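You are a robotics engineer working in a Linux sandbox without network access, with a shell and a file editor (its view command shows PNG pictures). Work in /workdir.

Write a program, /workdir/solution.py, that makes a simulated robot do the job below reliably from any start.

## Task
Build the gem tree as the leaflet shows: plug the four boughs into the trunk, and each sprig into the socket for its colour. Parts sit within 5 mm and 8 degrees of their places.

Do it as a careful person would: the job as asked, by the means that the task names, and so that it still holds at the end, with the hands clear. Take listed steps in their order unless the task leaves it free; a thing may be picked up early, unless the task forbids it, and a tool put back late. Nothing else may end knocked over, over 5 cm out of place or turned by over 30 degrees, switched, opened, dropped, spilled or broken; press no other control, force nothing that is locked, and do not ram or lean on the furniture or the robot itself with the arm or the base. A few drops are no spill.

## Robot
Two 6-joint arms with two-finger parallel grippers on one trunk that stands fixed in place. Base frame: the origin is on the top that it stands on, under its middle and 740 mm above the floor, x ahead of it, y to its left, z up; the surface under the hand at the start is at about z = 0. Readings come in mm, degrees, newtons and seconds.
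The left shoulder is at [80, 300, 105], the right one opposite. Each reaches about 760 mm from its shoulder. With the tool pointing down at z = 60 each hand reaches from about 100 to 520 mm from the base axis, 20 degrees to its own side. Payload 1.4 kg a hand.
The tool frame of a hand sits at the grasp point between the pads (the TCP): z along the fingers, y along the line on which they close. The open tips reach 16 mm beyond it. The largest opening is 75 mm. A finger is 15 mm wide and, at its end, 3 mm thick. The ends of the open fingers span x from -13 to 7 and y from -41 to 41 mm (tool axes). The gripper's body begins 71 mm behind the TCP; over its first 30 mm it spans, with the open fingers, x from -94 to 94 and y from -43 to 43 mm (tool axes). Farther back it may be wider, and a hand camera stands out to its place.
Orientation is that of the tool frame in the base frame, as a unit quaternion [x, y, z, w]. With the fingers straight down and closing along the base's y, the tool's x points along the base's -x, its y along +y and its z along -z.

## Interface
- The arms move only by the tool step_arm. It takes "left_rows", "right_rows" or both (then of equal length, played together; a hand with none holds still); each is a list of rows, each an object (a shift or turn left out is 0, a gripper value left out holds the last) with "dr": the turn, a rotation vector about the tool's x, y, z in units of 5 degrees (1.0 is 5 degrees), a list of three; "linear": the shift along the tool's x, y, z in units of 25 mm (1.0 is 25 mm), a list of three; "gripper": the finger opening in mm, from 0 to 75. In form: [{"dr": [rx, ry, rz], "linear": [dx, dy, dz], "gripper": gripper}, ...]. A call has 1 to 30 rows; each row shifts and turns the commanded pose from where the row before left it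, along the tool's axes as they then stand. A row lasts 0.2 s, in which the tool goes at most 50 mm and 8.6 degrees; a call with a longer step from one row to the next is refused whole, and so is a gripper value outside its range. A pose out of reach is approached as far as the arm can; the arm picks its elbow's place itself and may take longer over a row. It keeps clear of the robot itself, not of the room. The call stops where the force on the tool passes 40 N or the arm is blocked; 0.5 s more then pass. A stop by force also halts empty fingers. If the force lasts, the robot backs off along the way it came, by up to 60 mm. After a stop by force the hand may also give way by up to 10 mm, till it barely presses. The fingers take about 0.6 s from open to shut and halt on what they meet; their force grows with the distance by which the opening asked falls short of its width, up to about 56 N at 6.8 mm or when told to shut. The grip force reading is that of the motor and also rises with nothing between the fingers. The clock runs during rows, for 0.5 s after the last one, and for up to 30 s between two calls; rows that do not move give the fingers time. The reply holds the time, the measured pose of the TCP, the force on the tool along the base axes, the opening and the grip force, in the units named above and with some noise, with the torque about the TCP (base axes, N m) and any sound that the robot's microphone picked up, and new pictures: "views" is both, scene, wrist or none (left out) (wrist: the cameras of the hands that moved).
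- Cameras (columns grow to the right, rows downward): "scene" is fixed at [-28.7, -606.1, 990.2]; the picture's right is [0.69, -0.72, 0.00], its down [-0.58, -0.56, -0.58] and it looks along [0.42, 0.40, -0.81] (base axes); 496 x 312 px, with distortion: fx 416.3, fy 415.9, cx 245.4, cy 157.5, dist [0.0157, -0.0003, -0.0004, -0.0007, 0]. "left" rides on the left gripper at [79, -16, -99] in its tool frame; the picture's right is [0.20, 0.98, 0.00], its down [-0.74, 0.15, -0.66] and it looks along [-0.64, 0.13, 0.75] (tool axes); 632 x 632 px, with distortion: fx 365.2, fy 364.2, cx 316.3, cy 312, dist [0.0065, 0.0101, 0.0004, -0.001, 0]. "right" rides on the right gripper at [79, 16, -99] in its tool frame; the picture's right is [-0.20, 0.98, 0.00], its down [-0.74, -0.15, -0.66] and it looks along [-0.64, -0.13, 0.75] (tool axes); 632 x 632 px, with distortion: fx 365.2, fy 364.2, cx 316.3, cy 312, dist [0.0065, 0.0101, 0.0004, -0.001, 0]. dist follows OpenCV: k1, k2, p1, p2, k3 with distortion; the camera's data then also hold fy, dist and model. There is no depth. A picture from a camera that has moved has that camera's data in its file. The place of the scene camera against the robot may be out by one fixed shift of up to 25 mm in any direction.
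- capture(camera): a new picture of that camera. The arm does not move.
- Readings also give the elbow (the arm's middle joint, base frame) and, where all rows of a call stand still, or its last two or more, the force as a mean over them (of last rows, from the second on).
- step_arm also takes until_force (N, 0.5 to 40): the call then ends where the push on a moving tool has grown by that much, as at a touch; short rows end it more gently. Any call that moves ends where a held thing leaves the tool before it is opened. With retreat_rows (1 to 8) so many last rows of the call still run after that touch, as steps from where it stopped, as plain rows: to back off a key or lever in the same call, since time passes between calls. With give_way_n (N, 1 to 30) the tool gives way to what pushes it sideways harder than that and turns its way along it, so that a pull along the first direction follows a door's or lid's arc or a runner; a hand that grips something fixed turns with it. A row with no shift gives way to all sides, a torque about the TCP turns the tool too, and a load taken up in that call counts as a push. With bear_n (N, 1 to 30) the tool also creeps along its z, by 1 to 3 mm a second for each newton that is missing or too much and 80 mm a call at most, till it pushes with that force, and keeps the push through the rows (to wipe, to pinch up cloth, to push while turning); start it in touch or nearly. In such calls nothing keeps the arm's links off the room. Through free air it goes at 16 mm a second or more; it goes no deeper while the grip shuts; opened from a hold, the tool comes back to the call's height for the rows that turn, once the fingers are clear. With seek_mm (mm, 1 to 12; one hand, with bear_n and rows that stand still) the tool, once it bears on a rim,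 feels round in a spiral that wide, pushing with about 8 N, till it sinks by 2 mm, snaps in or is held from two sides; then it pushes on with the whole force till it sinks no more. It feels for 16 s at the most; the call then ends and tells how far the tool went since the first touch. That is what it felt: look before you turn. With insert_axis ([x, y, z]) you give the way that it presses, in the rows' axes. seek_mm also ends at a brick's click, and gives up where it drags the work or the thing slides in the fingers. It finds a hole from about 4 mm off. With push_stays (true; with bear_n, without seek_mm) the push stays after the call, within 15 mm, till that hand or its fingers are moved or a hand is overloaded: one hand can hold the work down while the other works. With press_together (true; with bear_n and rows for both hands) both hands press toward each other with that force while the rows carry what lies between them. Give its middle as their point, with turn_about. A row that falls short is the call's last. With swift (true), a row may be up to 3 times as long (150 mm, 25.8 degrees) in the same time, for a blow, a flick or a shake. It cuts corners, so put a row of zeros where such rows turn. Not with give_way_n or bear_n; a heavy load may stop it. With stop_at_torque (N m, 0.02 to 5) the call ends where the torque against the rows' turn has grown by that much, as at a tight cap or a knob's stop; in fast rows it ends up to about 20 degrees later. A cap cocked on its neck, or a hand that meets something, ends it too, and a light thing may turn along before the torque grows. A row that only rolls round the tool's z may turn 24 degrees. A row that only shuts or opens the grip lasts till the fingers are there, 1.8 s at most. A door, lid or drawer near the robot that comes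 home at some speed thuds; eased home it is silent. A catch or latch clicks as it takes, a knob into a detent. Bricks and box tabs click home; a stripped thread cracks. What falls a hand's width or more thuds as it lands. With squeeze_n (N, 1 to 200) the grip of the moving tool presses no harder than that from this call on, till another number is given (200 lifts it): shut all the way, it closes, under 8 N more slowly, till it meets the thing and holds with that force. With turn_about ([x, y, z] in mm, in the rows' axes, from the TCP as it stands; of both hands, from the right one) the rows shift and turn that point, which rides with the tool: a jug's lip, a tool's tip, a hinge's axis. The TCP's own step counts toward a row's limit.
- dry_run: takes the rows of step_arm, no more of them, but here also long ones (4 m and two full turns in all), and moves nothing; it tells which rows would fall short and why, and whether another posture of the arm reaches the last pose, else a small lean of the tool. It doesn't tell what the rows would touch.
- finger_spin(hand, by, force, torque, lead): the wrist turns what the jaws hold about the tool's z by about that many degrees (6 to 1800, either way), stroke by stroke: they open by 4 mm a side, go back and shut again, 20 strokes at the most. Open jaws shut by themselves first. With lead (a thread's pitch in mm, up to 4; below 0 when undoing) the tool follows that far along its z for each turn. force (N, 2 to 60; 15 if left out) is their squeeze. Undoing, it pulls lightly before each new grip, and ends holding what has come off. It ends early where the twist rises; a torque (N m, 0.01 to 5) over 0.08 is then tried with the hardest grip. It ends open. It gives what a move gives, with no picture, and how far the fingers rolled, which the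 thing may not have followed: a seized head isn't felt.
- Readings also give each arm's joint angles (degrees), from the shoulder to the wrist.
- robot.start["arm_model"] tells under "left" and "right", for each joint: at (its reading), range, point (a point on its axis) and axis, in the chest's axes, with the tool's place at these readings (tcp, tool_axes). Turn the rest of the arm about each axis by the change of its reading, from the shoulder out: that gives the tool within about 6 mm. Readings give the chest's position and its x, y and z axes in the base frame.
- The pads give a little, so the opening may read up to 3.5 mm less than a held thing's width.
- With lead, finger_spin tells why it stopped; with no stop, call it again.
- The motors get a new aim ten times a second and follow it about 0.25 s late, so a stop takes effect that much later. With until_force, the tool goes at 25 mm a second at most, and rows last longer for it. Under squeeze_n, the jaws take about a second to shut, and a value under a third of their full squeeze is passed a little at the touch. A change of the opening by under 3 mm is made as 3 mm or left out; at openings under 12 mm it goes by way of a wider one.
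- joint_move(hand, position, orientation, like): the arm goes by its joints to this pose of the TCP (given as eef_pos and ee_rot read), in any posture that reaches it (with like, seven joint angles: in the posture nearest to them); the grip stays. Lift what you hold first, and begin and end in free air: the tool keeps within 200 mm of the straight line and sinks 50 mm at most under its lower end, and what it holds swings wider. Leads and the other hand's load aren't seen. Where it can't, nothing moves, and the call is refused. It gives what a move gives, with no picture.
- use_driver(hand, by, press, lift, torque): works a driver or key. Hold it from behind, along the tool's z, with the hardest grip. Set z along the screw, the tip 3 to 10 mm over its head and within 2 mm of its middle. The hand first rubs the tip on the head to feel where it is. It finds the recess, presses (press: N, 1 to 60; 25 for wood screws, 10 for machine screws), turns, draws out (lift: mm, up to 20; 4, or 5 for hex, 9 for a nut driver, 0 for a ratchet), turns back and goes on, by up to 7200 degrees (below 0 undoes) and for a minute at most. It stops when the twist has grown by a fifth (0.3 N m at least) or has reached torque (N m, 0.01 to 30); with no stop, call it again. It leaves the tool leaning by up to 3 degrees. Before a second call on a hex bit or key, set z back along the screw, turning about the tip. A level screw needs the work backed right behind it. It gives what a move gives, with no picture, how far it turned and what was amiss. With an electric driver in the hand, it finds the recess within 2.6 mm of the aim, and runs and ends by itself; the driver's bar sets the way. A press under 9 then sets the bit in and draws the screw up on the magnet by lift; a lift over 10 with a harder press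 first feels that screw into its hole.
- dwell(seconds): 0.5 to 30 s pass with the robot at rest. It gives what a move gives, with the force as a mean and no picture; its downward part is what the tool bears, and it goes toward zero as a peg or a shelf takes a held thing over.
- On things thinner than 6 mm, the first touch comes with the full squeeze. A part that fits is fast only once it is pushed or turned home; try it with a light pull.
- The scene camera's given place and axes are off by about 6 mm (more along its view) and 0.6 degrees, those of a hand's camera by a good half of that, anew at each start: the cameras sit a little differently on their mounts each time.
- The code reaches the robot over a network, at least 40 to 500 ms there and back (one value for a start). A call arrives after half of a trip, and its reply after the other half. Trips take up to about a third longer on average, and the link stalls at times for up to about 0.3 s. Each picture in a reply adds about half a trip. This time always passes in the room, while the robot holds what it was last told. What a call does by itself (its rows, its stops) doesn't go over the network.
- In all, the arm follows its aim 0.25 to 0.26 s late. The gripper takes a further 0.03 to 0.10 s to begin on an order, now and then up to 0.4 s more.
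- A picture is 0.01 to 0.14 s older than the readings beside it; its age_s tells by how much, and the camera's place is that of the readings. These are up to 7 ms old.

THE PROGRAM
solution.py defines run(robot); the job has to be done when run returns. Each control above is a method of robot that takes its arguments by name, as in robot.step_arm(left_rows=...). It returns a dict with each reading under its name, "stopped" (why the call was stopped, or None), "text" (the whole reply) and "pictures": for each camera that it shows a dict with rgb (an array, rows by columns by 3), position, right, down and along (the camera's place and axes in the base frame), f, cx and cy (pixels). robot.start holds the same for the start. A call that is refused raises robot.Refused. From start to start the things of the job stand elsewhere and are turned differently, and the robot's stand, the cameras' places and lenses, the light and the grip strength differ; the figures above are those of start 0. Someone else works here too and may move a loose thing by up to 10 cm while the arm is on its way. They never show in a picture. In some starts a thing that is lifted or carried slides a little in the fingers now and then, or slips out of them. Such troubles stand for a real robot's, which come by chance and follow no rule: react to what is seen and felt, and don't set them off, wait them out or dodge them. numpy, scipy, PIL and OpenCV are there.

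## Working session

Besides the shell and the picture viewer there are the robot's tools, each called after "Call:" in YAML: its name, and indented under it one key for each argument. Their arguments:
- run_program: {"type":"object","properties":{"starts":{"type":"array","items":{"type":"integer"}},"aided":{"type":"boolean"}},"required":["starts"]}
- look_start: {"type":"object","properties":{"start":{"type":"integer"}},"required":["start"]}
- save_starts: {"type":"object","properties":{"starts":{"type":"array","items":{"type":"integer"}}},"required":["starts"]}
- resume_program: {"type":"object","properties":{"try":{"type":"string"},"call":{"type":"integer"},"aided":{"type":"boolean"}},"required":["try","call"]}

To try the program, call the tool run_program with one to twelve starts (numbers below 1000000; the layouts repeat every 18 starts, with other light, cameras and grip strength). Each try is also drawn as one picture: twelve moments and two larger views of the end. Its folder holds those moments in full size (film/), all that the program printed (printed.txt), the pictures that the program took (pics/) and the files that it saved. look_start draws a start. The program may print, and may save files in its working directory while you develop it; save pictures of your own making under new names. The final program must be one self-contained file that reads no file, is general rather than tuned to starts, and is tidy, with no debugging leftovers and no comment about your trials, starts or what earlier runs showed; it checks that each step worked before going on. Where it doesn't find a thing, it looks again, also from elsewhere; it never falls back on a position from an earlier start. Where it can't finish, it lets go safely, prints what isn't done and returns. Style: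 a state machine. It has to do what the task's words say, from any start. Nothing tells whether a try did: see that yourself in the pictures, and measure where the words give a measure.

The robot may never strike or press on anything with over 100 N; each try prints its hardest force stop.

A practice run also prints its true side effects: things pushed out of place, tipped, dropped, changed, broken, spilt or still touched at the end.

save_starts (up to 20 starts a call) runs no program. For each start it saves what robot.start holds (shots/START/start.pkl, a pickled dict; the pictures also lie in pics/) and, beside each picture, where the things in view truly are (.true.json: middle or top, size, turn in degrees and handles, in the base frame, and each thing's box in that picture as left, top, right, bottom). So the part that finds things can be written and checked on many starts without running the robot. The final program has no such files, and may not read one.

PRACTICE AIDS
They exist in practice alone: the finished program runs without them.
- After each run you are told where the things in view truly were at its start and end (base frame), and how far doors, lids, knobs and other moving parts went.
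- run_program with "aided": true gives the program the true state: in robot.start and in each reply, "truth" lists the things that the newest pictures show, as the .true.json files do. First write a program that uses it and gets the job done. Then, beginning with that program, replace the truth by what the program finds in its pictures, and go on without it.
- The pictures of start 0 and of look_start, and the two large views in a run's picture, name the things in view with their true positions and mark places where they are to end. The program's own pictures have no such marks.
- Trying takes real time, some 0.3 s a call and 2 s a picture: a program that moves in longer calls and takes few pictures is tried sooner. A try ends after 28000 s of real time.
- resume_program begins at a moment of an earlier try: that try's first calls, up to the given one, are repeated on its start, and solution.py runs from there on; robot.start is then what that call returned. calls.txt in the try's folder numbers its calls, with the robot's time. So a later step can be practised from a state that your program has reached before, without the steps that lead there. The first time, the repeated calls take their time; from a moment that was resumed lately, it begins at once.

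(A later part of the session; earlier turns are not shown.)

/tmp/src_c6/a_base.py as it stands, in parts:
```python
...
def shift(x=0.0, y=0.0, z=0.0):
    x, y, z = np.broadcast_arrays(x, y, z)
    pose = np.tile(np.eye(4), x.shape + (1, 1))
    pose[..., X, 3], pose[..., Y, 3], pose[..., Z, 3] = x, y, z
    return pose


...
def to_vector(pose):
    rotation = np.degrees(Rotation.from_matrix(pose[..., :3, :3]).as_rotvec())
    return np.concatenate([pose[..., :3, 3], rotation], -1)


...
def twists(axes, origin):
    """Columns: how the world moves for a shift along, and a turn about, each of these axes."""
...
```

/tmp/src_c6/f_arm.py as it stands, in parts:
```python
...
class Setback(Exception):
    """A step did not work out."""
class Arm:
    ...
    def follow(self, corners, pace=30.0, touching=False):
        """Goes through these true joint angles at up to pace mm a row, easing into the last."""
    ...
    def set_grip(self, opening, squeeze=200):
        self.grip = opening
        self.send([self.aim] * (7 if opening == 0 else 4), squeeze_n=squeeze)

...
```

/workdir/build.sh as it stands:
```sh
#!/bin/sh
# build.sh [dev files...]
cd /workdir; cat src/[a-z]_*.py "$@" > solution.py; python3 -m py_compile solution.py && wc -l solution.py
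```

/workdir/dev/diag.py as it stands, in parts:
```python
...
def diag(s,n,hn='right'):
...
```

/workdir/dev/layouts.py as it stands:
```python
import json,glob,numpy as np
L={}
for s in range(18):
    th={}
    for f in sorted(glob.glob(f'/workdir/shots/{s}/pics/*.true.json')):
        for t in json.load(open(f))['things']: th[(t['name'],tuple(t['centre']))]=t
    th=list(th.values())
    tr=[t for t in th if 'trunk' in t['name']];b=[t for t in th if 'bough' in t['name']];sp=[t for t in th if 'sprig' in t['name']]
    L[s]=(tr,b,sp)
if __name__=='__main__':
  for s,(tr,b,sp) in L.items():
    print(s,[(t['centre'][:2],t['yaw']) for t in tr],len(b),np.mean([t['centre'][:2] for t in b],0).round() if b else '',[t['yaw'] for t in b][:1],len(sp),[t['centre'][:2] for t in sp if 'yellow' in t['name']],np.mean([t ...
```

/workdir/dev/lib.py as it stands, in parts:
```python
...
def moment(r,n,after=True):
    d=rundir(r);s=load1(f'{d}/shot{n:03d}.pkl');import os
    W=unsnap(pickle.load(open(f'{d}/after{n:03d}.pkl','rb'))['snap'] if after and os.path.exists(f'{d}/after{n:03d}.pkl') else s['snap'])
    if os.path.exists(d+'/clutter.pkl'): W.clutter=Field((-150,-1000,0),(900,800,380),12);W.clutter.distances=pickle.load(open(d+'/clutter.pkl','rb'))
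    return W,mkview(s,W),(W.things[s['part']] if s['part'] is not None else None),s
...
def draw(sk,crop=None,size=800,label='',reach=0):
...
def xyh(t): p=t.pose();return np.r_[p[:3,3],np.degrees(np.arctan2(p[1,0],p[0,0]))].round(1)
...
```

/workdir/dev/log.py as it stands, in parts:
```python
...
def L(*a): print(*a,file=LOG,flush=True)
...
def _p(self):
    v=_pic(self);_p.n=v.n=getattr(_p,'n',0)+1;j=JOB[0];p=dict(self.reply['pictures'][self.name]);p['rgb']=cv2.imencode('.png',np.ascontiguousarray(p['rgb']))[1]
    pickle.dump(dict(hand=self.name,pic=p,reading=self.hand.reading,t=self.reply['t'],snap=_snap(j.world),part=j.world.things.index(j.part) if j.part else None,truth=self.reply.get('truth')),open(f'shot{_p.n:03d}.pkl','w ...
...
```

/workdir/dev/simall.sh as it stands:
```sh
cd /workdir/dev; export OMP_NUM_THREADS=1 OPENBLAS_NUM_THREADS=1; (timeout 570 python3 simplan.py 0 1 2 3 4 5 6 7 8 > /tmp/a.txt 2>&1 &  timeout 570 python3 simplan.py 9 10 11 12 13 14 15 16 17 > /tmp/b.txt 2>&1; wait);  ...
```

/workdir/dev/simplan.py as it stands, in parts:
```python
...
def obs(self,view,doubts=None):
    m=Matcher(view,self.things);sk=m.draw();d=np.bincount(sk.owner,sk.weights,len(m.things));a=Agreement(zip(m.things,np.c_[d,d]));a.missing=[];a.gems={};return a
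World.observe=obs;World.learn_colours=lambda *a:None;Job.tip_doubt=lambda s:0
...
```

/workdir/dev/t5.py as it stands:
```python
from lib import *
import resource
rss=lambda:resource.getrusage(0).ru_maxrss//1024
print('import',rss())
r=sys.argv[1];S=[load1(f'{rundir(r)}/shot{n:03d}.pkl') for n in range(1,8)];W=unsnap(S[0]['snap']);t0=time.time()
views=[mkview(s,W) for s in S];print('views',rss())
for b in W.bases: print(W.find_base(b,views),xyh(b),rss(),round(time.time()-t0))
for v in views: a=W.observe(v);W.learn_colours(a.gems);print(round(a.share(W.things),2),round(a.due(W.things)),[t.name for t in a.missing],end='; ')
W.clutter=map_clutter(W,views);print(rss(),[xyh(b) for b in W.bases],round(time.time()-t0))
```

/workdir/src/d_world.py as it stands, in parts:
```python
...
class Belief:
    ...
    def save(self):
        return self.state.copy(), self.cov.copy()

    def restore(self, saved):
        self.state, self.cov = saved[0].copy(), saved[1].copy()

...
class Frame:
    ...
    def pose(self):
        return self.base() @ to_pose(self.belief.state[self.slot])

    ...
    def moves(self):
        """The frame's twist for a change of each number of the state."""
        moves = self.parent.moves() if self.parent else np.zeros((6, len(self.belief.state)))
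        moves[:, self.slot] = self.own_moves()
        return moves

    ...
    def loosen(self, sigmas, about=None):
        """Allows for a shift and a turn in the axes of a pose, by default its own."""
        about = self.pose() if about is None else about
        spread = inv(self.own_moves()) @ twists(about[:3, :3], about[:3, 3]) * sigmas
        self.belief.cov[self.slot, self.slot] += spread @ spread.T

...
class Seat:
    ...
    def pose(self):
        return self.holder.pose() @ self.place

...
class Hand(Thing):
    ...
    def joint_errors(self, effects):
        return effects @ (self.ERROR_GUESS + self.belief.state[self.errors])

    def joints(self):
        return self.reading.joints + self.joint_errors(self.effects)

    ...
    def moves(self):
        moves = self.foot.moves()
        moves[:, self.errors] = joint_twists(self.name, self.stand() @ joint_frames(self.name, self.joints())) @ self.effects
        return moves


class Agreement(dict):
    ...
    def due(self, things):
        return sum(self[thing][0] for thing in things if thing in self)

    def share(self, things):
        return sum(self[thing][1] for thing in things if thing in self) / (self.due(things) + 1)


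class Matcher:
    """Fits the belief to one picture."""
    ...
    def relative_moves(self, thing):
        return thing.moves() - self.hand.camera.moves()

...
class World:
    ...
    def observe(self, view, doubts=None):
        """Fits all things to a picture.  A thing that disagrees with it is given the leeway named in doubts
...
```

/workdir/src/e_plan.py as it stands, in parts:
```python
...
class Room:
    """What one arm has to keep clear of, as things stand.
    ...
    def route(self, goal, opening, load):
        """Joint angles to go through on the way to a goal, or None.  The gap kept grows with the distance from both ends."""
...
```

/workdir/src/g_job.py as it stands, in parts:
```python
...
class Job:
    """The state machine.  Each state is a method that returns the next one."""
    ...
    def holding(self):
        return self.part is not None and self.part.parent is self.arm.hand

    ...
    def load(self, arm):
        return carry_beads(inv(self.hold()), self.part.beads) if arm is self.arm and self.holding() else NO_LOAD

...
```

```bash
cd /workdir/dev; export OMP_NUM_THREADS=1 OPENBLAS_NUM_THREADS=1; sed -i 's/^for b in W.bases: print/for b in 2*W.bases:\n  if not b.known(): print/' t5.py; python3 t5.py 18:66; head -20 ../runs/018_start66/log.txt; sed -i 's/a.missing=\[\];a.gems={};return a/a.missing=[];a.gems={};a.view=view;return a/' simplan.py; sh simall.sh
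```

```text
import 146
views 222
False [0. 0. 0. 0.] 319 2
True [ 356.5 -291.    -0.    -3.3] 378 4
True [ 281.3  258.6   -0.  -176.8] 397 6
True [388.8  11.9  -0.   89.3] 397 8
0.9 279 []; 0.89 368 []; 0.9 514 []; 0.82 82 []; 0.88 127 []; 0.91 234 []; 0.94 74 []; 397 [array([387.7,  10.5,  -0. ,  88.9]), array([ 356.2, -289.9,   -0. ,   -3.1]), array([ 281.2,  258.5,   -0. , -176.9])] 9
survey t=3 real=3 right open 75.0
   pic 1r all 0.90/274
   pic 2r all 0.90/369
   pic 3r all 0.90/518
   pic 4r all 0.81/83
   pic 5l all 0.89/126
   pic 6l all 0.92/232
   pic 7l all 0.93/77
study_trunk t=26 real=66 right open 75.0
   pic 8r all 0.87/285
   pic 9r all 0.89/420
choose t=70 real=81 right open 75.0
reach t=70 real=82 right open 75.0 long bough grip [ 55.1 -33.1  38.3] tilt 30 
   pic 10r all 0.92/719 part 0.94/216 off [-29.4   1.3 -47.2  -0.4   0.3   0.6]
grasp t=80 real=88 right open 25.2
     slide miss [-0.4 -0.4 -0.8] F [ 1.  -0.3  0.6]
     slide miss [-0.3  1.4 -0.3] F [ 0.1 -0.1  0.5]
   pic 11r all 0.91/624 part 0.93/196 off [-1.7 -0.9 -4.3  0.3  0.   0.2]
     slide miss [-0.6 -0.4  0.2] F [ 0.4  0.1 -0.1]
lift t=89 real=94 right open 9.7
0  r12(3) r7 r6(6) r5 r3 r3 r3 r3 r8 r7 r3 r3 r3 r2 r7 r4 r2 28
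1  r7(3) r6 r6 r3 r4 r3 r2 r2 r7 r3 r3 r3 r3 r1 l5 r4(6) r2 30
2  r13 r7 r7(4) r4 l4 r4 r4 l3 l8 r6 l5 r4 l3 l3 r12 l4 l3 33
3  r6 r7S r8 r6(3) r3 r4 l3 l4 l2 l7 r6 l4 r4 l2 l2 r12 l4 l3 34
4  r9T r12TS l5 r6 r3 r5 l4 l4 l2 l8 r6 l4 r4 l2 l3 r13 l4 l3 34
5  r8 r7(6) r9 r4 r3 r2 r2 r2 r6 r4 r2 r2 r2 r3 r4 r3 r1 27
6  r11 r6(6) r4 r4 r3 r3 r2 r2 r6 r3 r2 r2 r2 r1 r7 r4 r1 23
7  r9 r6 r7(4) r3 l4 r3 l3 l2 l7 r5 l4 l4 r3 l2 r10 l4 l2 35
8  r6 r13TS(10) r4 r5 r3 r5 r4 l3 l2 r9 l4 l4 l3 l3 l2 l9 r6 l2 35
9  r8(4) r6 r6 r3 l4 r4 l3 r3 r9 l5 l5 r4 r4 r4 r12 r5 r4 31
10  r8(7) r5 r4 r4 r3 r2 r2 r2 r6 r3 r3 r2 r2 r1 r8 r3 r2 25
11  r13 r5 r6 r4 r3 r2 r2 r2 r6 r4 r6 r3 r2 r3 r4 r3 r1 23
12  r5 r6S r8 r7 r4 l5 r5 l3 l2 r7 l5 l4 l4 l2 l2 l14 l4 l2 33
13  r13(3) r7 r6 r5 r4 l3 r2 l3 r7 l4 l7 l4 r2 l2 r7 r5 r3 37
14  r13(4) r6 r6 r3 r4 r3 r3 r3 r7 l6 r3 r4 r3 r3 r7 r3 r2 29
15  r8(4) r6 r6(5) r2 r4 r4 r3 r3 l6 r6 r4 r4 r4 r2 r7 l5 r3 34
16  r7 r6 r5 r3 r4 r3 l3 l3 r8 l4 l4 r3 r4 l2 r6 r5 r3 36
17  r7 r6 r5 r3 r3 r3 r2 r2 r6 r5 r5 r4 r3 r3 r8 r4 r2 34
```

```bash
cd /workdir; cat > dev/slip1.py <<'EOF'


_i2=Job.__init__
def _i3(self,robot):
    _i2(self,robot);self.rs=np.random.default_rng(int(abs(robot.start['left_eef_pos'][0])*10));self.n_carry=0
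    self.slip_at=set([int(self.rs.integers(1,5))]*int(self.rs.random()<0.6)+list(self.rs.choice(np.arange(5,18),2,replace=False)));L('SLIPS AT',self.slip_at)
Job.__init__=_i3
_lf=Job.lift
def lift(self): self.n_carry+=1;return _lf(self)
Job.lift=lift
_tr=Job.travel
def _travel(self,arm,goal):
    if arm is self.arm and self.holding() and STATE[0]=='bring' and self.n_carry in self.slip_at:
        self.slip_at.discard(self.n_carry)
        corners=np.vstack([arm.hand.joints(),Room(self.world,arm.hand).route(goal,max(arm.opening,arm.grip),self.load(arm))])
        path=np.vstack([np.linspace(a,b,2+int(abs(b-a).max()))[1:] for a,b in zip(corners,corners[1:])])
        k=int(len(path)*self.rs.uniform(0,0.5))
        if k>2: arm.follow(path[:k])
        L('  SETBACK DROP',self.part.name,self.part.pose()[:3,3],'pic',_p.n)
        arm.set_grip(self.way.approach+5)
        raise Setback('emulated slip')
    _tr(self,arm,goal)
Job.travel=_travel
Job.SETBACKS=30
EOF
./build.sh dev/log.py dev/slip1.py
```

```text
2084 solution.py
```

Call:
run_program:
  starts: [5,10,11,0,2,7]

```text
start 5: the program ran to its end; ended at 1299 s after 452 calls; force stops 0; side effects: none; picture: runs/021_start5/film.png
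truly, at the start (base frame, mm): copper trunk on its stone middle [352.0, -345.0, 100.0], turned -77.0 degrees; long copper bough middle [331.0, -576.0, 36.0], turned -85.0 degrees; long copper bough middle [494.0, -561.0, 36.0], turned -85.0 degrees; short copper bough middle [413.0, -571.0, 37.0], turned 95.0 degrees; short copper bough middle [576.0, -556.0, 37.0], turned 95.0 degrees; yellow citrine sprig middle [235.0, -64.0, 36.0], turned -68.0 degrees; purple amethyst sprig middle [122.0, -110.0, 36.0], turned -68.0 degrees; green aventurine sprig middle [291.0, -41.0, 36.0], turned -68.0 degrees; green aventurine sprig middle [201.0, -143.0, 36.0], turned -68.0 degrees; purple amethyst sprig middle [325.0, 38.0, 36.0], turned -68.0 degrees; green aventurine sprig middle [156.0, -32.0, 36.0], turned -68.0 degrees; green aventurine sprig middle [258.0, -120.0, 36.0], turned -68.0 degrees; red garnet sprig middle [348.0, -18.0, 36.0], turned -68.0 degrees; orange carnelian sprig middle [145.0, -166.0, 36.0], turned -68.0 degrees; orange carnelian sprig middle [269.0, 14.0, 36.0], turned -68.0 degrees; red garnet sprig middle [178.0, -87.0, 36.0], turned -68.0 degrees
truly, at the end (base frame, mm): copper trunk on its stone middle [352.0, -345.0, 100.0], turned -77.0 degrees; long copper bough middle [333.0, -271.0, 110.0], turned 103.0 degrees; long copper bough middle [366.0, -414.0, 110.0], turned -77.0 degrees; short copper bough middle [412.0, -328.0, 153.0], turned 13.0 degrees; short copper bough middle [286.0, -357.0, 153.0], turned -167.0 degrees; purple amethyst sprig middle [267.0, -286.0, 21.0], turned 125.0 degrees; green aventurine sprig middle [363.0, -259.0, 157.0], turned -146.0 degrees; green aventurine sprig middle [337.0, -426.0, 158.0],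 turned -57.0 degrees; purple amethyst sprig middle [325.0, 38.0, 36.0], turned -68.0 degrees; green aventurine sprig middle [399.0, -412.0, 157.0], turned -147.0 degrees; green aventurine sprig middle [301.0, -273.0, 158.0], turned -25.0 degrees; red garnet sprig middle [348.0, -18.0, 36.0], turned -68.0 degrees; orange carnelian sprig middle [269.0, 14.0, 36.0], turned -68.0 degrees; orange carnelian sprig middle [212.0, -9.0, 36.0], turned -68.0 degrees; black idle roller middle [383.0, 430.0, 70.0], turned -90.0 degrees; rock tumbler base middle [361.0, 425.0, 51.0], turned -90.0 degrees
bring: emulated slip
grasp: the fingers aren't at the short bough
bring: emulated slip
choose: no way to plug in a purple sprig
choose: no way to plug in a purple sprig
choose: no way to plug in a purple sprig
choose: no way to plug in a purple sprig
choose: no way to plug in a purple sprig
choose: no way to plug in a purple sprig
choose: no way to plug in a purple sprig
choose: no way to plug in a purple sprig
choose: no way to plug in a purple sprig
choose: no way to plug in a purple sprig
choose: no way to plug in a purple sprig
choose: no way to plug in a purple sprig
choose: no way to plug in a purple sprig
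choose: no way to plug in a purple sprig
choose: no way to plug in a purple sprig
choose: no way to plug in a purple sprig
choose: no way to plug in a purple sprig
choose: no way to plug in a purple sprig
choose: no way to plug in a purple sprig
choose: no way to plug in a purple sprig
choose: no way to plug in a purple sprig
choose: no way to plug in a purple sprig
choose: no way to plug in a purple sprig
choose: no way to plug in a purple sprig
choose: no way to plug in a purple sprig
choose: no way to plug in a purple sprig
choose: no way to plug in a purple sprig
Not done: purple sprig, purple sprig, orange sprig, orange sprig, orange sprig, orange sprig, red sprig, red sprig, yellow sprig

start 10: the program ran to its end; ended at 635 s after 268 calls; force stops 0; side effects: none; picture: runs/021_start10/film.png
truly, at the start (base frame, mm): copper trunk on its stone middle [260.0, -390.0, 100.0], turned -70.0 degrees; long copper bough middle [44.0, -687.0, 36.0], turned -81.0 degrees; short copper bough middle [125.0, -676.0, 37.0], turned 99.0 degrees; short copper bough middle [287.0, -650.0, 37.0], turned 99.0 degrees; yellow citrine sprig middle [212.0, -106.0, 36.0], turned -94.0 degrees; purple amethyst sprig middle [90.0, -97.0, 36.0], turned -94.0 degrees; green aventurine sprig middle [272.0, -111.0, 36.0], turned -94.0 degrees; green aventurine sprig middle [146.0, -162.0, 36.0], turned -94.0 degrees; purple amethyst sprig middle [338.0, -55.0, 36.0], turned -94.0 degrees; green aventurine sprig middle [155.0, -42.0, 36.0], turned -94.0 degrees; green aventurine sprig middle [207.0, -166.0, 36.0], turned -94.0 degrees; red garnet sprig middle [333.0, -115.0, 36.0], turned -94.0 degrees; orange carnelian sprig middle [86.0, -157.0,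 36.0], turned -94.0 degrees; orange carnelian sprig middle [277.0, -51.0, 36.0], turned -94.0 degrees; red garnet sprig middle [151.0, -102.0, 36.0], turned -94.0 degrees; orange carnelian sprig middle [216.0, -46.0, 36.0], turned -94.0 degrees
truly, at the end (base frame, mm): copper trunk on its stone middle [267.0, -331.0, 100.0], turned -70.0 degrees; long copper bough middle [239.0, -260.0, 110.0], turned 110.0 degrees; long copper bough middle [289.0, -397.0, 110.0], turned -70.0 degrees; short copper bough middle [203.0, -351.0, 153.0], turned -160.0 degrees; short copper bough middle [325.0, -307.0, 153.0], turned 20.0 degrees; yellow citrine sprig middle [212.0, -106.0, 36.0], turned -95.0 degrees; purple amethyst sprig middle [90.0, -97.0, 36.0], turned -94.0 degrees; green aventurine sprig middle [146.0, -162.0, 36.0], turned -93.0 degrees; green aventurine sprig middle [155.0, -42.0, 36.0], turned -94.0 degrees; green aventurine sprig middle [174.0, -140.0, 52.0], turned -121.0 degrees; red garnet sprig middle [333.0, -115.0, 36.0], turned -94.0 degrees; orange carnelian sprig middle [86.0, -157.0, 36.0], turned -94.0 degrees; red garnet sprig middle [150.0, -101.0, 36.0], turned -96.0 degrees; orange carnelian sprig middle [268.0, -171.0, 36.0], turned -91.0 degrees; black idle roller middle [283.0, 330.0, 70.0], turned -90.0 degrees; rock tumbler base middle [261.0, 325.0, 51.0], turned -90.0 degrees
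bring: emulated slip
choose: no way to plug in a green sprig
choose: no way to plug in a green sprig
choose: no way to plug in a green sprig
choose: no way to plug in a green sprig
choose: no way to plug in a green sprig
choose: no way to plug in a green sprig
choose: no way to plug in a green sprig
choose: no way to plug in a green sprig
choose: no way to plug in a green sprig
choose: no way to plug in a green sprig
choose: no way to plug in a green sprig
choose: no way to plug in a green sprig
choose: no way to plug in a green sprig
choose: no way to plug in a green sprig
choose: no way to plug in a green sprig
choose: no way to plug in a green sprig
choose: no way to plug in a green sprig
choose: no way to plug in a green sprig
choose: no way to plug in a green sprig
choose: no way to plug in a green sprig
choose: no way to plug in a green sprig
choose: no way to plug in a green sprig
choose: no way to plug in a green sprig
choose: no way to plug in a green sprig
choose: no way to plug in a green sprig
choose: no way to plug in a green sprig
choose: no way to plug in a green sprig
choose: no way to plug in a green sprig
choose: no way to plug in a green sprig
Not done: green sprig, green sprig, green sprig, green sprig, purple sprig, purple sprig, orange sprig, orange sprig, orange sprig, orange sprig, red sprig, red sprig, yellow sprig

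start 11: the program ran to its end; ended at 2559 s after 992 calls; force stops 0; side effects: gem short1 is still touched; picture: runs/021_start11/film.png
truly, at the start (base frame, mm): copper trunk on its stone middle [339.0, -415.0, 100.0], turned -91.0 degrees; long copper bough middle [165.0, -721.0, 36.0], turned -65.0 degrees; short copper bough middle [240.0, -688.0, 37.0], turned 115.0 degrees; short copper bough middle [388.0, -618.0, 37.0], turned 115.0 degrees; yellow citrine sprig middle [228.0, -125.0, 36.0], turned -71.0 degrees; purple amethyst sprig middle [113.0, -165.0, 36.0], turned -71.0 degrees; green aventurine sprig middle [286.0, -105.0, 36.0], turned -71.0 degrees; green aventurine sprig middle [190.0, -201.0, 36.0], turned -71.0 degrees; purple amethyst sprig middle [324.0, -28.0, 36.0], turned -71.0 degrees; green aventurine sprig middle [151.0, -88.0, 36.0], turned -71.0 degrees; green aventurine sprig middle [248.0, -181.0, 36.0], turned -71.0 degrees; red garnet sprig middle [344.0, -85.0, 36.0], turned -71.0 degrees; orange carnelian sprig middle [132.0, -221.0, 36.0], turned -71.0 degrees; orange carnelian sprig middle [266.0, -48.0, 36.0], turned -71.0 degrees; red garnet sprig middle [171.0, -145.0, 36.0], turned -71.0 degrees; orange carnelian sprig middle [209.0, -68.0, 36.0], turned -71.0 degrees
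truly, at the end (base frame, mm): copper trunk on its stone middle [339.0, -415.0, 100.0], turned -91.0 degrees; long copper bough middle [166.0, -724.0, 42.0], turned -63.0 degrees; long copper bough middle [485.0, 94.0, 29.0], turned 60.0 degrees; short copper bough middle [240.0, -688.0, 37.0], turned 116.0 degrees; purple amethyst sprig middle [113.0, -165.0, 36.0], turned -71.0 degrees; purple amethyst sprig middle [324.0, -28.0, 36.0], turned -71.0 degrees; orange carnelian sprig middle [132.0, -221.0, 36.0], turned -71.0 degrees; orange carnelian sprig middle [266.0, -48.0, 36.0], turned -71.0 degrees; black idle roller middle [333.0, 330.0, 70.0], turned -90.0 degrees; rock tumbler base middle [311.0, 325.0, 51.0], turned -90.0 degrees; scrap tray middle [351.0, 565.0, 14.0], turned -90.0 degrees; thumb nut middle [229.0, 155.0, 10.0], turned -90.0 degrees; bearing keeper middle [296.0, 160.0, 12.0], turned -90.0 degrees; bough block middle [276.0, -667.0, 13.0], turned -64.0 degrees; sprig block middle [228.0, -125.0, 11.0], turned -71.0 degrees; thumb nut middle [229.0, 110.0, 10.0], turned -90.0 degrees
reach: the long bough isn't there
lift: the long bough jams in the board of boughs
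push_home: the long bough didn't go home
push_home: the long bough didn't go home
push_home: the long bough didn't go home
push_home: the long bough didn't go home
push_home: the long bough didn't go home
push_home: the long bough didn't go home
push_home: the long bough didn't go home
enter: the long bough stands on the rim
hover: the board of boughs isn't where it was
bring: the board of boughs has moved
search: the board of sprigs isn't where it was
align: the short bough can't be lined up
align: the short bough can't be lined up
hover: the short bough isn't in the fingers as it was
hover: the short bough isn't in the fingers as it was
hover: the short bough isn't in the fingers as it was
bring: the short bough isn't in the fingers as it was
bring: the short bough isn't in the fingers as it was
bring: the board of boughs isn't where it was
bring: the short bough isn't in the fingers as it was
bring: the short bough isn't in the fingers as it was
grasp: the short bough isn't there
grasp: the fingers aren't at the short bough
lift: the short bough jams in the board of boughs
lift: the short bough jams in the board of boughs
reach: the board of boughs isn't where it was
survey: the board of boughs isn't to be seen
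survey: the board of boughs isn't to be seen
Not done: long bough, long bough, short bough, short bough, green sprig, green sprig, green sprig, green sprig, purple sprig, purple sprig, orange sprig, orange sprig, orange sprig, orange sprig, red sprig, red sprig, yellow sprig

start 0: the program ran to its end; ended at 907 s after 409 calls; force stops 0; side effects: none; picture: runs/021_start0/film.png
truly, at the start (base frame, mm): copper trunk on its stone middle [401.0, -200.0, 100.0], turned -106.0 degrees; long copper bough middle [362.0, -435.0, 36.0], turned -97.0 degrees; long copper bough middle [525.0, -455.0, 36.0], turned -97.0 degrees; short copper bough middle [443.0, -447.0, 37.0], turned 83.0 degrees; short copper bough middle [606.0, -467.0, 37.0], turned 83.0 degrees; yellow citrine sprig middle [246.0, 62.0, 36.0], turned -102.0 degrees; purple amethyst sprig middle [126.0, 87.0, 36.0], turned -102.0 degrees; green aventurine sprig middle [305.0, 50.0, 36.0], turned -102.0 degrees; green aventurine sprig middle [174.0, 16.0, 36.0], turned -102.0 degrees; purple amethyst sprig middle [377.0, 96.0, 36.0], turned -102.0 degrees; green aventurine sprig middle [198.0, 134.0, 36.0], turned -102.0 degrees; green aventurine sprig middle [233.0, 4.0, 36.0], turned -102.0 degrees; red garnet sprig middle [365.0, 37.0, 36.0], turned -102.0 degrees; orange carnelian sprig middle [114.0, 29.0, 36.0], turned -102.0 degrees; orange carnelian sprig middle [318.0, 109.0, 36.0], turned -102.0 degrees; red garnet sprig middle [186.0, 75.0, 36.0], turned -102.0 degrees
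truly, at the end (base frame, mm): copper trunk on its stone middle [401.0, -200.0, 100.0], turned -106.0 degrees; long copper bough middle [419.0, -126.0, 110.0], turned 74.0 degrees; long copper bough middle [380.0, -267.0, 110.0], turned -106.0 degrees; short copper bough middle [462.0, -214.0, 153.0], turned -16.0 degrees; short copper bough middle [338.0, -179.0, 153.0], turned 164.0 degrees; yellow citrine sprig middle [245.0, 63.0, 36.0], turned -101.0 degrees; green aventurine sprig middle [305.0, 50.0, 36.0], turned -102.0 degrees; purple amethyst sprig middle [377.0, 96.0, 36.0], turned -102.0 degrees; green aventurine sprig middle [198.0, 134.0, 36.0], turned -102.0 degrees; red garnet sprig middle [365.0, 37.0, 36.0], turned -102.0 degrees; orange carnelian sprig middle [318.0, 109.0, 36.0], turned -102.0 degrees; orange carnelian sprig middle [258.0, 121.0, 36.0], turned -102.0 degrees; orange carnelian sprig middle [293.0, -9.0, 36.0], turned -102.0 degrees; thumb nut middle [279.0, 355.0, 10.0], turned -90.0 degrees; thumb nut middle [279.0, 310.0, 10.0], turned -90.0 degrees; black idle roller middle [383.0, 530.0, 70.0], turned -90.0 degrees
enter: the long bough stands on the rim
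bring: emulated slip
reach: the short bough isn't there
grasp: the fingers aren't at the short bough
bring: emulated slip
grasp: the fingers aren't at the short bough
grasp: the fingers aren't at the short bough
grasp: the fingers aren't at the short bough
grasp: the fingers aren't at the short bough
enter: the short bough stands on the rim
bring: emulated slip
choose: no way to plug in a green sprig
choose: no way to plug in a green sprig
choose: no way to plug in a green sprig
choose: no way to plug in a green sprig
choose: no way to plug in a green sprig
choose: no way to plug in a green sprig
choose: no way to plug in a green sprig
choose: no way to plug in a green sprig
choose: no way to plug in a green sprig
choose: no way to plug in a green sprig
choose: no way to plug in a green sprig
choose: no way to plug in a green sprig
choose: no way to plug in a green sprig
choose: no way to plug in a green sprig
choose: no way to plug in a green sprig
choose: no way to plug in a green sprig
choose: no way to plug in a green sprig
choose: no way to plug in a green sprig
choose: no way to plug in a green sprig
Not done: green sprig, green sprig, green sprig, green sprig, purple sprig, purple sprig, orange sprig, orange sprig, orange sprig, orange sprig, red sprig, red sprig, yellow sprig

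start 2: the program ran to its end; ended at 238 s after 89 calls; force stops 0; side effects: gem long0 is still touched; picture: runs/021_start2/film.png
truly, at the start (base frame, mm): copper trunk on its stone middle [389.0, -39.0, 100.0], turned -117.0 degrees; long copper bough middle [337.0, -249.0, 36.0], turned -94.0 degrees; long copper bough middle [501.0, -260.0, 36.0], turned -94.0 degrees; short copper bough middle [419.0, -257.0, 37.0], turned 86.0 degrees; short copper bough middle [582.0, -268.0, 37.0], turned 86.0 degrees; yellow citrine sprig middle [348.0, 206.0, 36.0], turned -96.0 degrees; purple amethyst sprig middle [227.0, 218.0, 36.0], turned -96.0 degrees; green aventurine sprig middle [409.0, 200.0, 36.0], turned -96.0 degrees; green aventurine sprig middle [281.0, 152.0, 36.0], turned -96.0 degrees; purple amethyst sprig middle [475.0, 253.0, 36.0], turned -96.0 degrees; green aventurine sprig middle [293.0, 272.0, 36.0], turned -96.0 degrees; green aventurine sprig middle [342.0, 146.0, 36.0], turned -96.0 degrees; red garnet sprig middle [469.0, 194.0, 36.0], turned -96.0 degrees; orange carnelian sprig middle [220.0, 159.0, 36.0], turned -96.0 degrees; orange carnelian sprig middle [415.0, 259.0, 36.0], turned -96.0 degrees; red garnet sprig middle [287.0, 212.0, 36.0], turned -96.0 degrees
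truly, at the end (base frame, mm): copper trunk on its stone middle [389.0, -39.0, 100.0], turned -117.0 degrees; long copper bough middle [428.0, 29.0, 130.0], turned 62.0 degrees; long copper bough middle [501.0, -260.0, 36.0], turned -94.0 degrees; short copper bough middle [419.0, -257.0, 37.0], turned 86.0 degrees; short copper bough middle [582.0, -268.0, 37.0], turned 86.0 degrees; yellow citrine sprig middle [348.0, 206.0, 36.0], turned -96.0 degrees; purple amethyst sprig middle [227.0, 218.0, 36.0], turned -96.0 degrees; green aventurine sprig middle [409.0, 200.0, 36.0], turned -96.0 degrees; green aventurine sprig middle [281.0, 152.0, 36.0], turned -96.0 degrees; purple amethyst sprig middle [475.0, 253.0, 36.0], turned -96.0 degrees; green aventurine sprig middle [293.0, 272.0, 36.0], turned -96.0 degrees; green aventurine sprig middle [342.0, 146.0, 36.0], turned -96.0 degrees; red garnet sprig middle [469.0, 194.0, 36.0], turned -96.0 degrees; orange carnelian sprig middle [220.0, 159.0, 36.0], turned -96.0 degrees; orange carnelian sprig middle [415.0, 259.0, 36.0], turned -96.0 degrees; red garnet sprig middle [287.0, 212.0, 36.0], turned -96.0 degrees
hover: the trunk isn't where it was
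recover: the right arm can't go straight on
recover: the right arm can't go straight on
recover: the right arm can't go straight on
recover: the right arm can't go straight on
recover: the right arm can't go straight on
recover: the right arm can't go straight on
recover: the right arm can't go straight on
recover: the right arm can't go straight on
recover: the right arm can't go straight on
recover: the right arm can't go straight on
recover: the right arm can't go straight on
recover: the right arm can't go straight on
recover: the right arm can't go straight on
recover: the right arm can't go straight on
recover: the right arm can't go straight on
recover: the right arm can't go straight on
recover: the right arm can't go straight on
recover: the right arm can't go straight on
recover: the right arm can't go straight on
recover: the right arm can't go straight on
recover: the right arm can't go straight on
recover: the right arm can't go straight on
recover: the right arm can't go straight on
recover: the right arm can't go straight on
recover: the right arm can't go straight on
recover: the right arm can't go straight on
recover: the right arm can't go straight on
recover: the right arm can't go straight on
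recover: the right arm can't go straight on
recover: the right arm can't go straight on
recover: the right arm can't go straight on
recover: the right arm can't go straight on
recover: the right arm can't go straight on
recover: the right arm can't go straight on
recover: the right arm can't go straight on
recover: the right arm can't go straight on
recover: the right arm can't go straight on
recover: the right arm can't go straight on
recover: the right arm can't go straight on
recover: the right arm can't go straight on
recover: the right arm can't go straight on
recover: the right arm can't go straight on
recover: the right arm can't go straight on
recover: the right arm can't go straight on
recover: the right arm can't go straight on
recover: the right arm can't go straight on
recover: the right arm can't go straight on
recover: the right arm can't go straight on
recover: the right arm can't go straight on
Not done: long bough, long bough, short bough, short bough, green sprig, green sprig, green sprig, green sprig, purple sprig, purple sprig, orange sprig, orange sprig, orange sprig, orange sprig, red sprig, red sprig, yellow sprig

start 7: the program ran to its end; ended at 1463 s after 645 calls; force stops 0; side effects: none; picture: runs/021_start7/film.png
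truly, at the start (base frame, mm): copper trunk on its stone middle [331.0, -38.0, 100.0], turned -108.0 degrees; long copper bough middle [421.0, -287.0, 36.0], turned -79.0 degrees; short copper bough middle [341.0, -305.0, 37.0], turned 101.0 degrees; short copper bough middle [502.0, -273.0, 37.0], turned 101.0 degrees; yellow citrine sprig middle [361.0, 197.0, 36.0], turned -90.0 degrees; purple amethyst sprig middle [239.0, 198.0, 36.0], turned -90.0 degrees; green aventurine sprig middle [422.0, 196.0, 36.0], turned -90.0 degrees; green aventurine sprig middle [300.0, 137.0, 36.0], turned -90.0 degrees; purple amethyst sprig middle [484.0, 256.0, 36.0], turned -90.0 degrees; green aventurine sprig middle [301.0, 257.0, 36.0], turned -90.0 degrees; green aventurine sprig middle [361.0, 137.0, 36.0], turned -90.0 degrees; red garnet sprig middle [483.0, 196.0, 36.0], turned -90.0 degrees; orange carnelian sprig middle [239.0, 138.0, 36.0], turned -90.0 degrees; orange carnelian sprig middle [423.0, 256.0, 36.0], turned -90.0 degrees; red garnet sprig middle [300.0, 197.0, 36.0], turned -90.0 degrees; orange carnelian sprig middle [362.0, 257.0, 36.0], turned -90.0 degrees
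truly, at the end (base frame, mm): copper trunk on its stone middle [331.0, -38.0, 100.0], turned -108.0 degrees; long copper bough middle [352.0, 35.0, 110.0], turned 72.0 degrees; long copper bough middle [307.0, -105.0, 110.0], turned -108.0 degrees; short copper bough middle [391.0, -55.0, 153.0], turned -18.0 degrees; short copper bough middle [268.0, -15.0, 153.0], turned 162.0 degrees; yellow citrine sprig middle [330.0, -35.0, 215.0], turned -108.0 degrees; purple amethyst sprig middle [682.0, -312.0, 14.0], turned 95.0 degrees; green aventurine sprig middle [275.0, -100.0, 157.0], turned -109.0 degrees; green aventurine sprig middle [324.0, 50.0, 157.0], turned -88.0 degrees; purple amethyst sprig middle [368.0, 84.0, 146.0], turned -146.0 degrees; green aventurine sprig middle [336.0, -120.0, 157.0], turned -88.0 degrees; green aventurine sprig middle [384.0, 30.0, 157.0], turned -11.0 degrees; red garnet sprig middle [228.0, -2.0, 191.0], turned -78.0 degrees; orange carnelian sprig middle [260.0, -45.0, 202.0], turned -156.0 degrees; orange carnelian sprig middle [279.0, 14.0, 202.0], turned -137.0 degrees; red garnet sprig middle [432.0, -68.0, 191.0], turned -138.0 degrees
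bring: emulated slip
bring: emulated slip
choose: no way to plug in a purple sprig
choose: no way to plug in a purple sprig
choose: no way to plug in a purple sprig
choose: no way to plug in a purple sprig
choose: no way to plug in a purple sprig
choose: no way to plug in a purple sprig
choose: no way to plug in a purple sprig
choose: no way to plug in a purple sprig
choose: no way to plug in a purple sprig
choose: no way to plug in a purple sprig
choose: no way to plug in a purple sprig
choose: no way to plug in a purple sprig
choose: no way to plug in a purple sprig
choose: no way to plug in a purple sprig
choose: no way to plug in a purple sprig
choose: no way to plug in a purple sprig
choose: no way to plug in a purple sprig
choose: no way to plug in a purple sprig
choose: no way to plug in a purple sprig
Not done: purple sprig
```

```bash
cd /workdir; head -60 runs/021_start2/log.txt | cut -c1-230; cat dev/show.py
```

```text
SLIPS AT {np.int64(16), 4, np.int64(14)}
survey t=4 real=3 right open 74.9
   pic 1r all 0.94/99
   pic 2r all 0.93/422
   pic 3r all 0.91/574
   pic 4r all 0.91/144
   pic 5l all 0.90/115
   pic 6l all 0.88/223
   pic 7l all 0.80/74
study_trunk t=31 real=41 right open 74.9
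   pic 8r all 0.88/349
   pic 9r all 0.83/379
choose t=71 real=51 right open 74.9
reach t=71 real=52 right open 74.9 long bough grip [ 51.7 -32.6  38.1] tilt 36 
   pic 10r all 0.95/490 part 0.95/217 off [ -0.4   3.8 -61.9   1.    0.5  -0.9]
grasp t=83 real=58 right open 25.2
     slide miss [-0.8 -0.4  0.1] F [1.1 0.  0. ]
     slide miss [-1.  -1.3  0.1] F [ 0.3 -0.4  1.6]
   pic 11r all 0.95/440 part 0.94/254 off [-0.9 -0.2 -3.5  0.1  0.2 -0.1]
     slide miss [-0.5 -0.  -0.4] F [-0.1 -0.1  0.6]
lift t=95 real=64 right open 9.6
     slide miss [0.8 0.4 1.1] F [ 0.5 -0.6 -1.9]
   pic 12r all 0.91/547 MOVED long bough 7 part 0.89/324 holder 0.00/0 tip [-190.5  -29.9  -71.8] rot [   1.4   -0.2 -154.2] slid [-1.9  0.4 -1.1  1.5  2.8  2.5] doubt 0.49
     slide miss [1.6 0.2 0.8] F [-0.7 -0.8 -2. ]
bring t=103 real=72 right open 9.6
   pic 13r all 0.87/495 part 0.85/320 holder 0.94/69 tip [-77.4  17.7 122. ] rot [-5.2 -7.8 -0.3] slid [-1.8  0.4 -1.5  1.5  3.   2.5] doubt 0.43
hover t=114 real=80 right open 9.6
   pic 14r all 0.38/685 MISSING trunk part 0.68/278 holder 0.02/318 tip [-2.5  2.4  4.1] rot [ 1.7  2.1 -1.3] slid [-1.7  0.4 -1.5  1.2  1.6  1.6] doubt 0.54
  SETBACK the trunk isn't where it was
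recover t=119 real=86 right open 9.6
  SETBACK the right arm can't go straight on
recover t=123 real=89 right open 9.6
  SETBACK the right arm can't go straight on
recover t=126 real=91 right open 9.6
  SETBACK the right arm can't go straight on
recover t=128 real=92 right open 9.6
  SETBACK the right arm can't go straight on
recover t=130 real=94 right open 9.6
  SETBACK the right arm can't go straight on
recover t=133 real=96 right open 9.6
  SETBACK the right arm can't go straight on
recover t=135 real=97 right open 9.6
  SETBACK the right arm can't go straight on
recover t=138 real=99 right open 9.6
  SETBACK the right arm can't go straight on
recover t=140 real=101 right open 9.6
  SETBACK the right arm can't go straight on
recover t=142 real=102 right open 9.6
  SETBACK the right arm can't go straight on
recover t=145 real=104 right open 9.6
  SETBACK the right arm can't go straight on
recover t=147 real=105 right open 9.6
  SETBACK the right arm can't go straight on
recover t=149 real=107 right open 9.6
  SETBACK the right arm can't go straight on
recover t=152 real=109 right open 9.6
  SETBACK the right arm can't go straight on
recover t=154 real=110 right open 9.6
  SETBACK the right arm can't go straight on
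recover t=156 real=112 right open 9.6
from lib import *
r=sys.argv[1];ims=[];crop=None;size=500;after=True;raw=False
for a in sys.argv[2:]:
    if a=='z': crop=(200,130,260);continue
    if a=='f': crop=None;continue
    if a=='b': after=not after;continue
    if a=='raw': raw=not raw;continue
    if a[0]=='s': size=int(a[1:]);continue
    W,v,p,s=moment(r,int(a),after);sk=Matcher(v,W.things).draw()
    if raw: sk.pixels=sk.pixels[:0]
    ims.append(draw(sk,crop,size,a,4))
sheet(ims,min(len(ims),1600//size))
```

```bash
cd /workdir/dev; python3 show.py 21:2 s520 13 14 b 14
```

```text
(no output)
```

View /workdir/v/a.png

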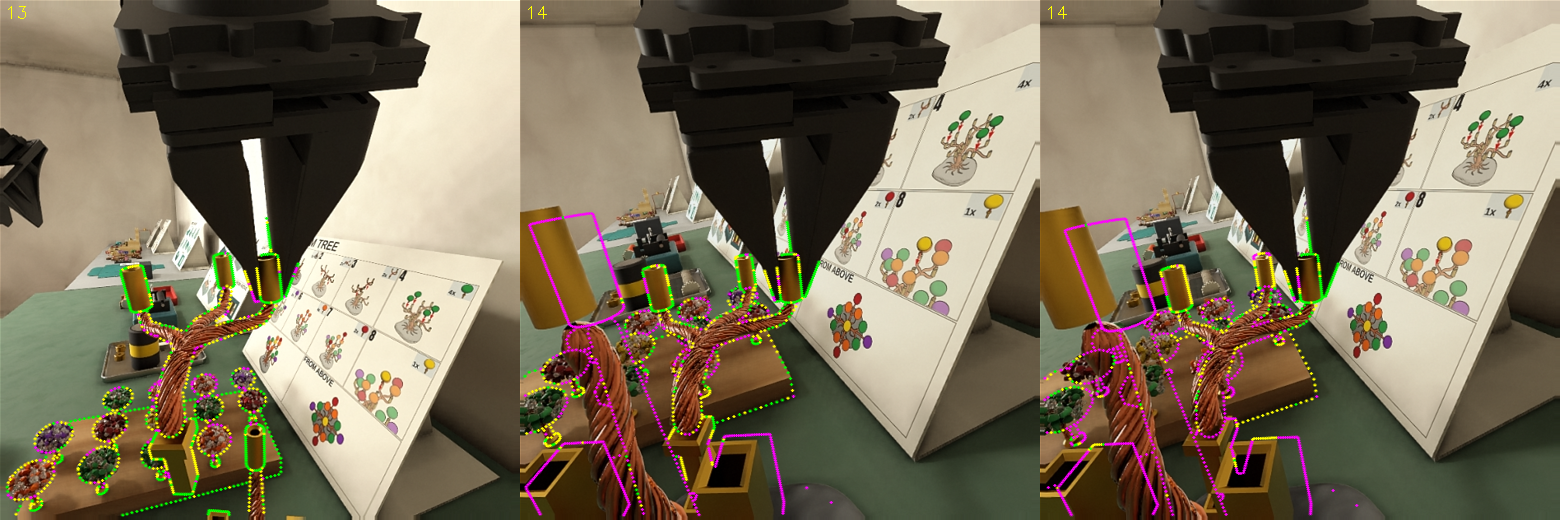

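```bash
cd /workdir/dev; export OMP_NUM_THREADS=1 OPENBLAS_NUM_THREADS=1; cat > q.py <<'EOF'
from lib import *
for n in (8,9,10,11,12,13,14):
    W,v,p,s=moment('21:2',n,True);print(n,xyh(W.trunk),s['reading'].joints.round(0),s['reading'].ways.round(1),v.hand.joint_errors(v.hand.effects),W.belief.state[v.hand.camera.slot])
W,v,p,s=moment('21:2',14,False);m=Matcher(v,W.things);m.draw()
pose=W.trunk.pose()@shift(z=140);mv=inv(twists(np.eye(3),pose[:3,3]))@m.relative_moves(W.trunk);print('sig',np.sqrt(np.diag(mv@W.belief.cov@mv.T)))
rel0=inv(v.hand.camera.pose())@pose;print('cam in trunk',(inv(W.trunk.pose())@v.hand.camera.pose())[:3,3])
sv=W.belief.save()
for sig in ([2,2,2,.5,.5,.5],[4,4,4,1,1,1],[8,8,0,0,0,3],[15,15,0,0,0,5]):
  for k in range(3):
    W.belief.restore(sv);W.trunk.loosen(sig,pose);a=W.observe(v)
    print(sig,round(a.share([W.trunk]),2),round(a.due([W.trunk])),round(a.share(W.things),2),to_vector(inv(rel0)@inv(v.hand.camera.pose())@W.trunk.pose()@shift(z=140)),xyh(W.trunk))
EOF
python3 q.py
```

```text
8 [400.8 -37.3  -0.   62.5] [ 39.  -6. 105.  36.  94.   3.] [ 1.  1.  1. -1.  1.  1.] [-0.65  0.12  0.5  -3.   -0.88  0.85] [ 3.24 -0.52 -5.7   0.43  0.44  0.27]
9 [401.  -37.1  -0.   62.5] [ 19.  18.  75.  71.  43. -67.] [-1.   1.  -1.   0.9 -1.  -0.4] [-0.68  0.25  0.42 -3.09 -1.33  0.71] [ 3.97 -0.79 -5.53  0.34  0.15  0.26]
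10 [401.1 -37.1  -0.   62.5] [ 29.   4. 104.  85. 122. 107.] [ 1.  -0.9  0.9  1.   1.   1. ] [-0.81  0.51 -0.2  -3.03 -1.5   0.54] [ 4.09 -0.84 -5.51  0.32  0.11  0.24]
11 [401.1 -37.2  -0.   62.5] [ 23.   2. 118.  69. 123. 100.] [ 0.2  1.   1.  -0.9  1.  -0.4] [-0.76  0.37 -0.05 -2.99 -1.55  0.48] [ 4.06 -0.85 -5.51  0.31  0.12  0.23]
12 [401.2 -37.2  -0.   62.5] [ 23.   1. 114.  74. 123. 100.] [-1.  -0.8 -1.   1.   1.  -1. ] [-0.63  0.41 -0.11 -3.02 -1.59  0.44] [ 4.03 -0.88 -5.52  0.3   0.13  0.22]
13 [401.2 -37.2  -0.   62.4] [ 31.  24.  39.  86.  68. -42.] [ 1.   0.9 -1.   1.  -0.9 -1. ] [-0.91  0.56 -0.08 -2.75 -1.26  0.68] [ 4.01 -0.9  -5.54  0.29  0.14  0.22]
14 [401.1 -37.3  -0.   62.4] [ 34.  52.  21.  86.  67. -39.] [ 0.9  0.9 -1.   0.2 -1.   1. ] [-1.03  0.93  0.1  -3.13 -1.25  0.8 ] [ 4.03 -0.87 -5.51  0.3   0.13  0.21]
sig [0.61 0.59 0.78 0.12 0.16 0.16]
cam in trunk [-52.54 -44.24 204.14]
[2, 2, 2, 0.5, 0.5, 0.5] 0.87 221 0.77 [-4.21  4.23  3.69 -0.65 -0.4  -0.12] [399.2 -39.1   1.9  62. ]
[2, 2, 2, 0.5, 0.5, 0.5] 0.83 223 0.81 [-4.2   4.22  3.67 -0.68 -0.37 -0.14] [399.2 -39.2   1.9  61.9]
[2, 2, 2, 0.5, 0.5, 0.5] 0.84 222 0.81 [-4.23  4.18  3.68 -0.67 -0.38 -0.08] [399.3 -39.3   1.8  62. ]
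[4, 4, 4, 1, 1, 1] 0.86 223 0.82 [-4.22  4.15  3.69 -0.63 -0.49 -0.08] [399.3 -39.3   2.2  62. ]
[4, 4, 4, 1, 1, 1] 0.85 222 0.76 [-4.19  4.21  3.67 -0.69 -0.4  -0.16] [399.1 -39.4   2.2  62. ]
[4, 4, 4, 1, 1, 1] 0.84 223 0.8 [-4.21  4.18  3.67 -0.7  -0.38 -0.12] [399.3 -39.6   2.2  62. ]
[8, 8, 0, 0, 0, 3] 0.85 222 0.83 [-4.2   4.24  3.64 -0.55 -0.52 -0.14] [395.  -38.5  -0.   62.3]
[8, 8, 0, 0, 0, 3] 0.86 220 0.82 [-4.41  4.26  3.7  -0.46 -0.41  0.19] [395.3 -38.5  -0.   62.7]
[8, 8, 0, 0, 0, 3] 0.86 219 0.78 [-4.25  4.23  3.66 -0.53 -0.5  -0.11] [395.1 -38.5  -0.   62.4]
[15, 15, 0, 0, 0, 5] 0.87 222 0.82 [-4.23  4.23  3.65 -0.54 -0.5  -0.11] [395.  -38.5  -0.   62.4]
[15, 15, 0, 0, 0, 5] 0.86 221 0.82 [-4.2   4.23  3.64 -0.54 -0.53 -0.12] [395.  -38.5  -0.   62.4]
[15, 15, 0, 0, 0, 5] 0.87 223 0.83 [-4.22  4.23  3.64 -0.54 -0.51 -0.12] [395.  -38.5  -0.   62.4]
```

```bash
cd /workdir; head -75 runs/021_start11/log.txt | grep -v 'slide miss' | cut -c1-210
```

```text
SLIPS AT {np.int64(10), np.int64(5)}
survey t=4 real=3 right open 75.0
   pic 1r all 0.72/443
   pic 2r all 0.93/230
   pic 3r all 0.89/77
   pic 4r all 0.89/95
   pic 5l all 0.81/92
   pic 6l all 0.77/73
   pic 7l all 0.00/0
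study_trunk t=29 real=42 right open 75.0
   pic 8r all 0.81/479
   pic 9r all 0.94/302
choose t=65 real=53 right open 75.0
reach t=65 real=53 right open 75.0 long bough grip [ 53.9 -33.5  38.7] tilt 18 
   pic 10r all 0.25/482 MISSING long bough part 0.15/174 off [-23.2  12.3 -53.6  -3.1  -0.1   1.6]
  SETBACK the long bough isn't there
recover t=76 real=59 right open 25.2
choose t=79 real=60 right open 25.2
search t=79 real=60 right open 25.2
   pic 11r all 0.71/598 MOVED board of boughs 8 MOVED long bough 10 part 0.70/264 off [-46.6  36.3 -31.7  -7.1  -0.5 -32. ]
   pic 12r all 0.41/748 part 0.09/228 off [ -71.6   21.9  -26.3  -45.3    3.5 -126.3]
   pic 13r all 0.55/553
   pic 14r all 0.62/299
   pic 15r all 0.62/504
choose t=148 real=116 right open 25.2
search t=148 real=116 right open 25.2
   pic 25r all 0.55/471
   pic 26r all 0.56/609
   pic 27r all 0.45/348
choose t=227 real=159 right open 25.2
search t=227 real=159 right open 25.2
   pic 35r all 0.55/550
   pic 36r all 0.54/550
   pic 37r all 0.67/313
choose t=309 real=208 right open 25.2
search t=309 real=208 right open 25.2
   pic 47r all 0.62/398
   pic 48r all 0.56/610
   pic 49r all 0.62/477
choose t=387 real=250 right open 25.2
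search t=387 real=250 right open 25.2
   pic 57r all 0.53/490
   pic 58r all 0.55/602
   pic 59r all 0.55/390
choose t=470 real=298 right open 25.2
search t=470 real=298 right open 25.2
   pic 69r all 0.60/467
   pic 70r all 0.57/580
   pic 71r all 0.57/529
choose t=548 real=341 right open 25.2
reach t=548 real=344 right open 25.2 long bough grip [ 54.5 -30.   37.7] tilt 48 
   pic 79r all 0.75/399 MOVED long bough 4 part 0.71/296 off [-28.4  -2.3 -59.5  -2.3  -0.3   0.8]
grasp t=575 real=348 right open 25.2
   pic 80r all 0.66/547 part 0.75/370 off [-3.4 -3.  -4.7  0.1 -0.1 -0.2]
lift t=589 real=356 right open 9.7
   pic 81r all 0.71/593 MOVED long bough 4 part 0.69/395 holder 0.00/0 tip [-281.2  -81.2  -71.7] rot [-0.7  3.9 26.2] slid [ 0.3  0.7  0.7 -0.6  1.4  1. ] doubt 0.78
  SETBACK the long bough jams in the board of boughs
recover t=595 real=364 right open 9.5
choose t=598 real=366 right open 18.5
reach t=598 real=366 right open 18.5 long bough grip [ 53.4 -30.1  38.3] tilt 30 
   pic 82r all 0.70/332 part 0.69/286 off [ -9.1   0.3 -57.4   0.5  -2.5  -0. ]
grasp t=603 real=370 right open 24.5
   pic 83r all 0.69/494 part 0.65/359 off [-0.7  0.9 -2.   0.   0.4  0. ]
```

```bash
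cd /workdir/dev; python3 show.py 21:11 s520 1 10 11 12 13 80; python3 - <<'EOF'
import pickle,numpy as np
np.set_printoptions(precision=1,suppress=True,linewidth=200)
M=pickle.load(open('../runs/021_start2/moves.pkl','rb'))
for m in M:
    if m['state'] in('bring','hover'): print(m['state'],m['hand'],len(m['aims']),m['aims'][-1],m['after'],m['force'],m['text'][:80])
EOF
```

```text
bring right 34 [ 31.5  24.5  39.4  85.3  67.  -42.4] [ 31.3  24.5  39.3  85.9  67.8 -42.2] [-0.9 -1.2 -2.5] 
bring right 2 [ 31.5  24.5  39.4  85.3  67.  -42.4] [ 31.4  24.5  39.3  85.9  67.8 -42.2] [-0.5 -0.4 -0.9] 
hover right 12 [ 33.7  52.   22.3  84.9  67.5 -38.8] [ 34.1  52.5  20.9  85.8  67.4 -39.1] [-0.4 -1.3 -1.2] 
hover right 2 [ 33.7  52.   22.3  84.9  67.5 -38.8] [ 34.1  52.5  20.9  85.8  67.4 -39.1] [-1.6  0.6 -0.6] 
```

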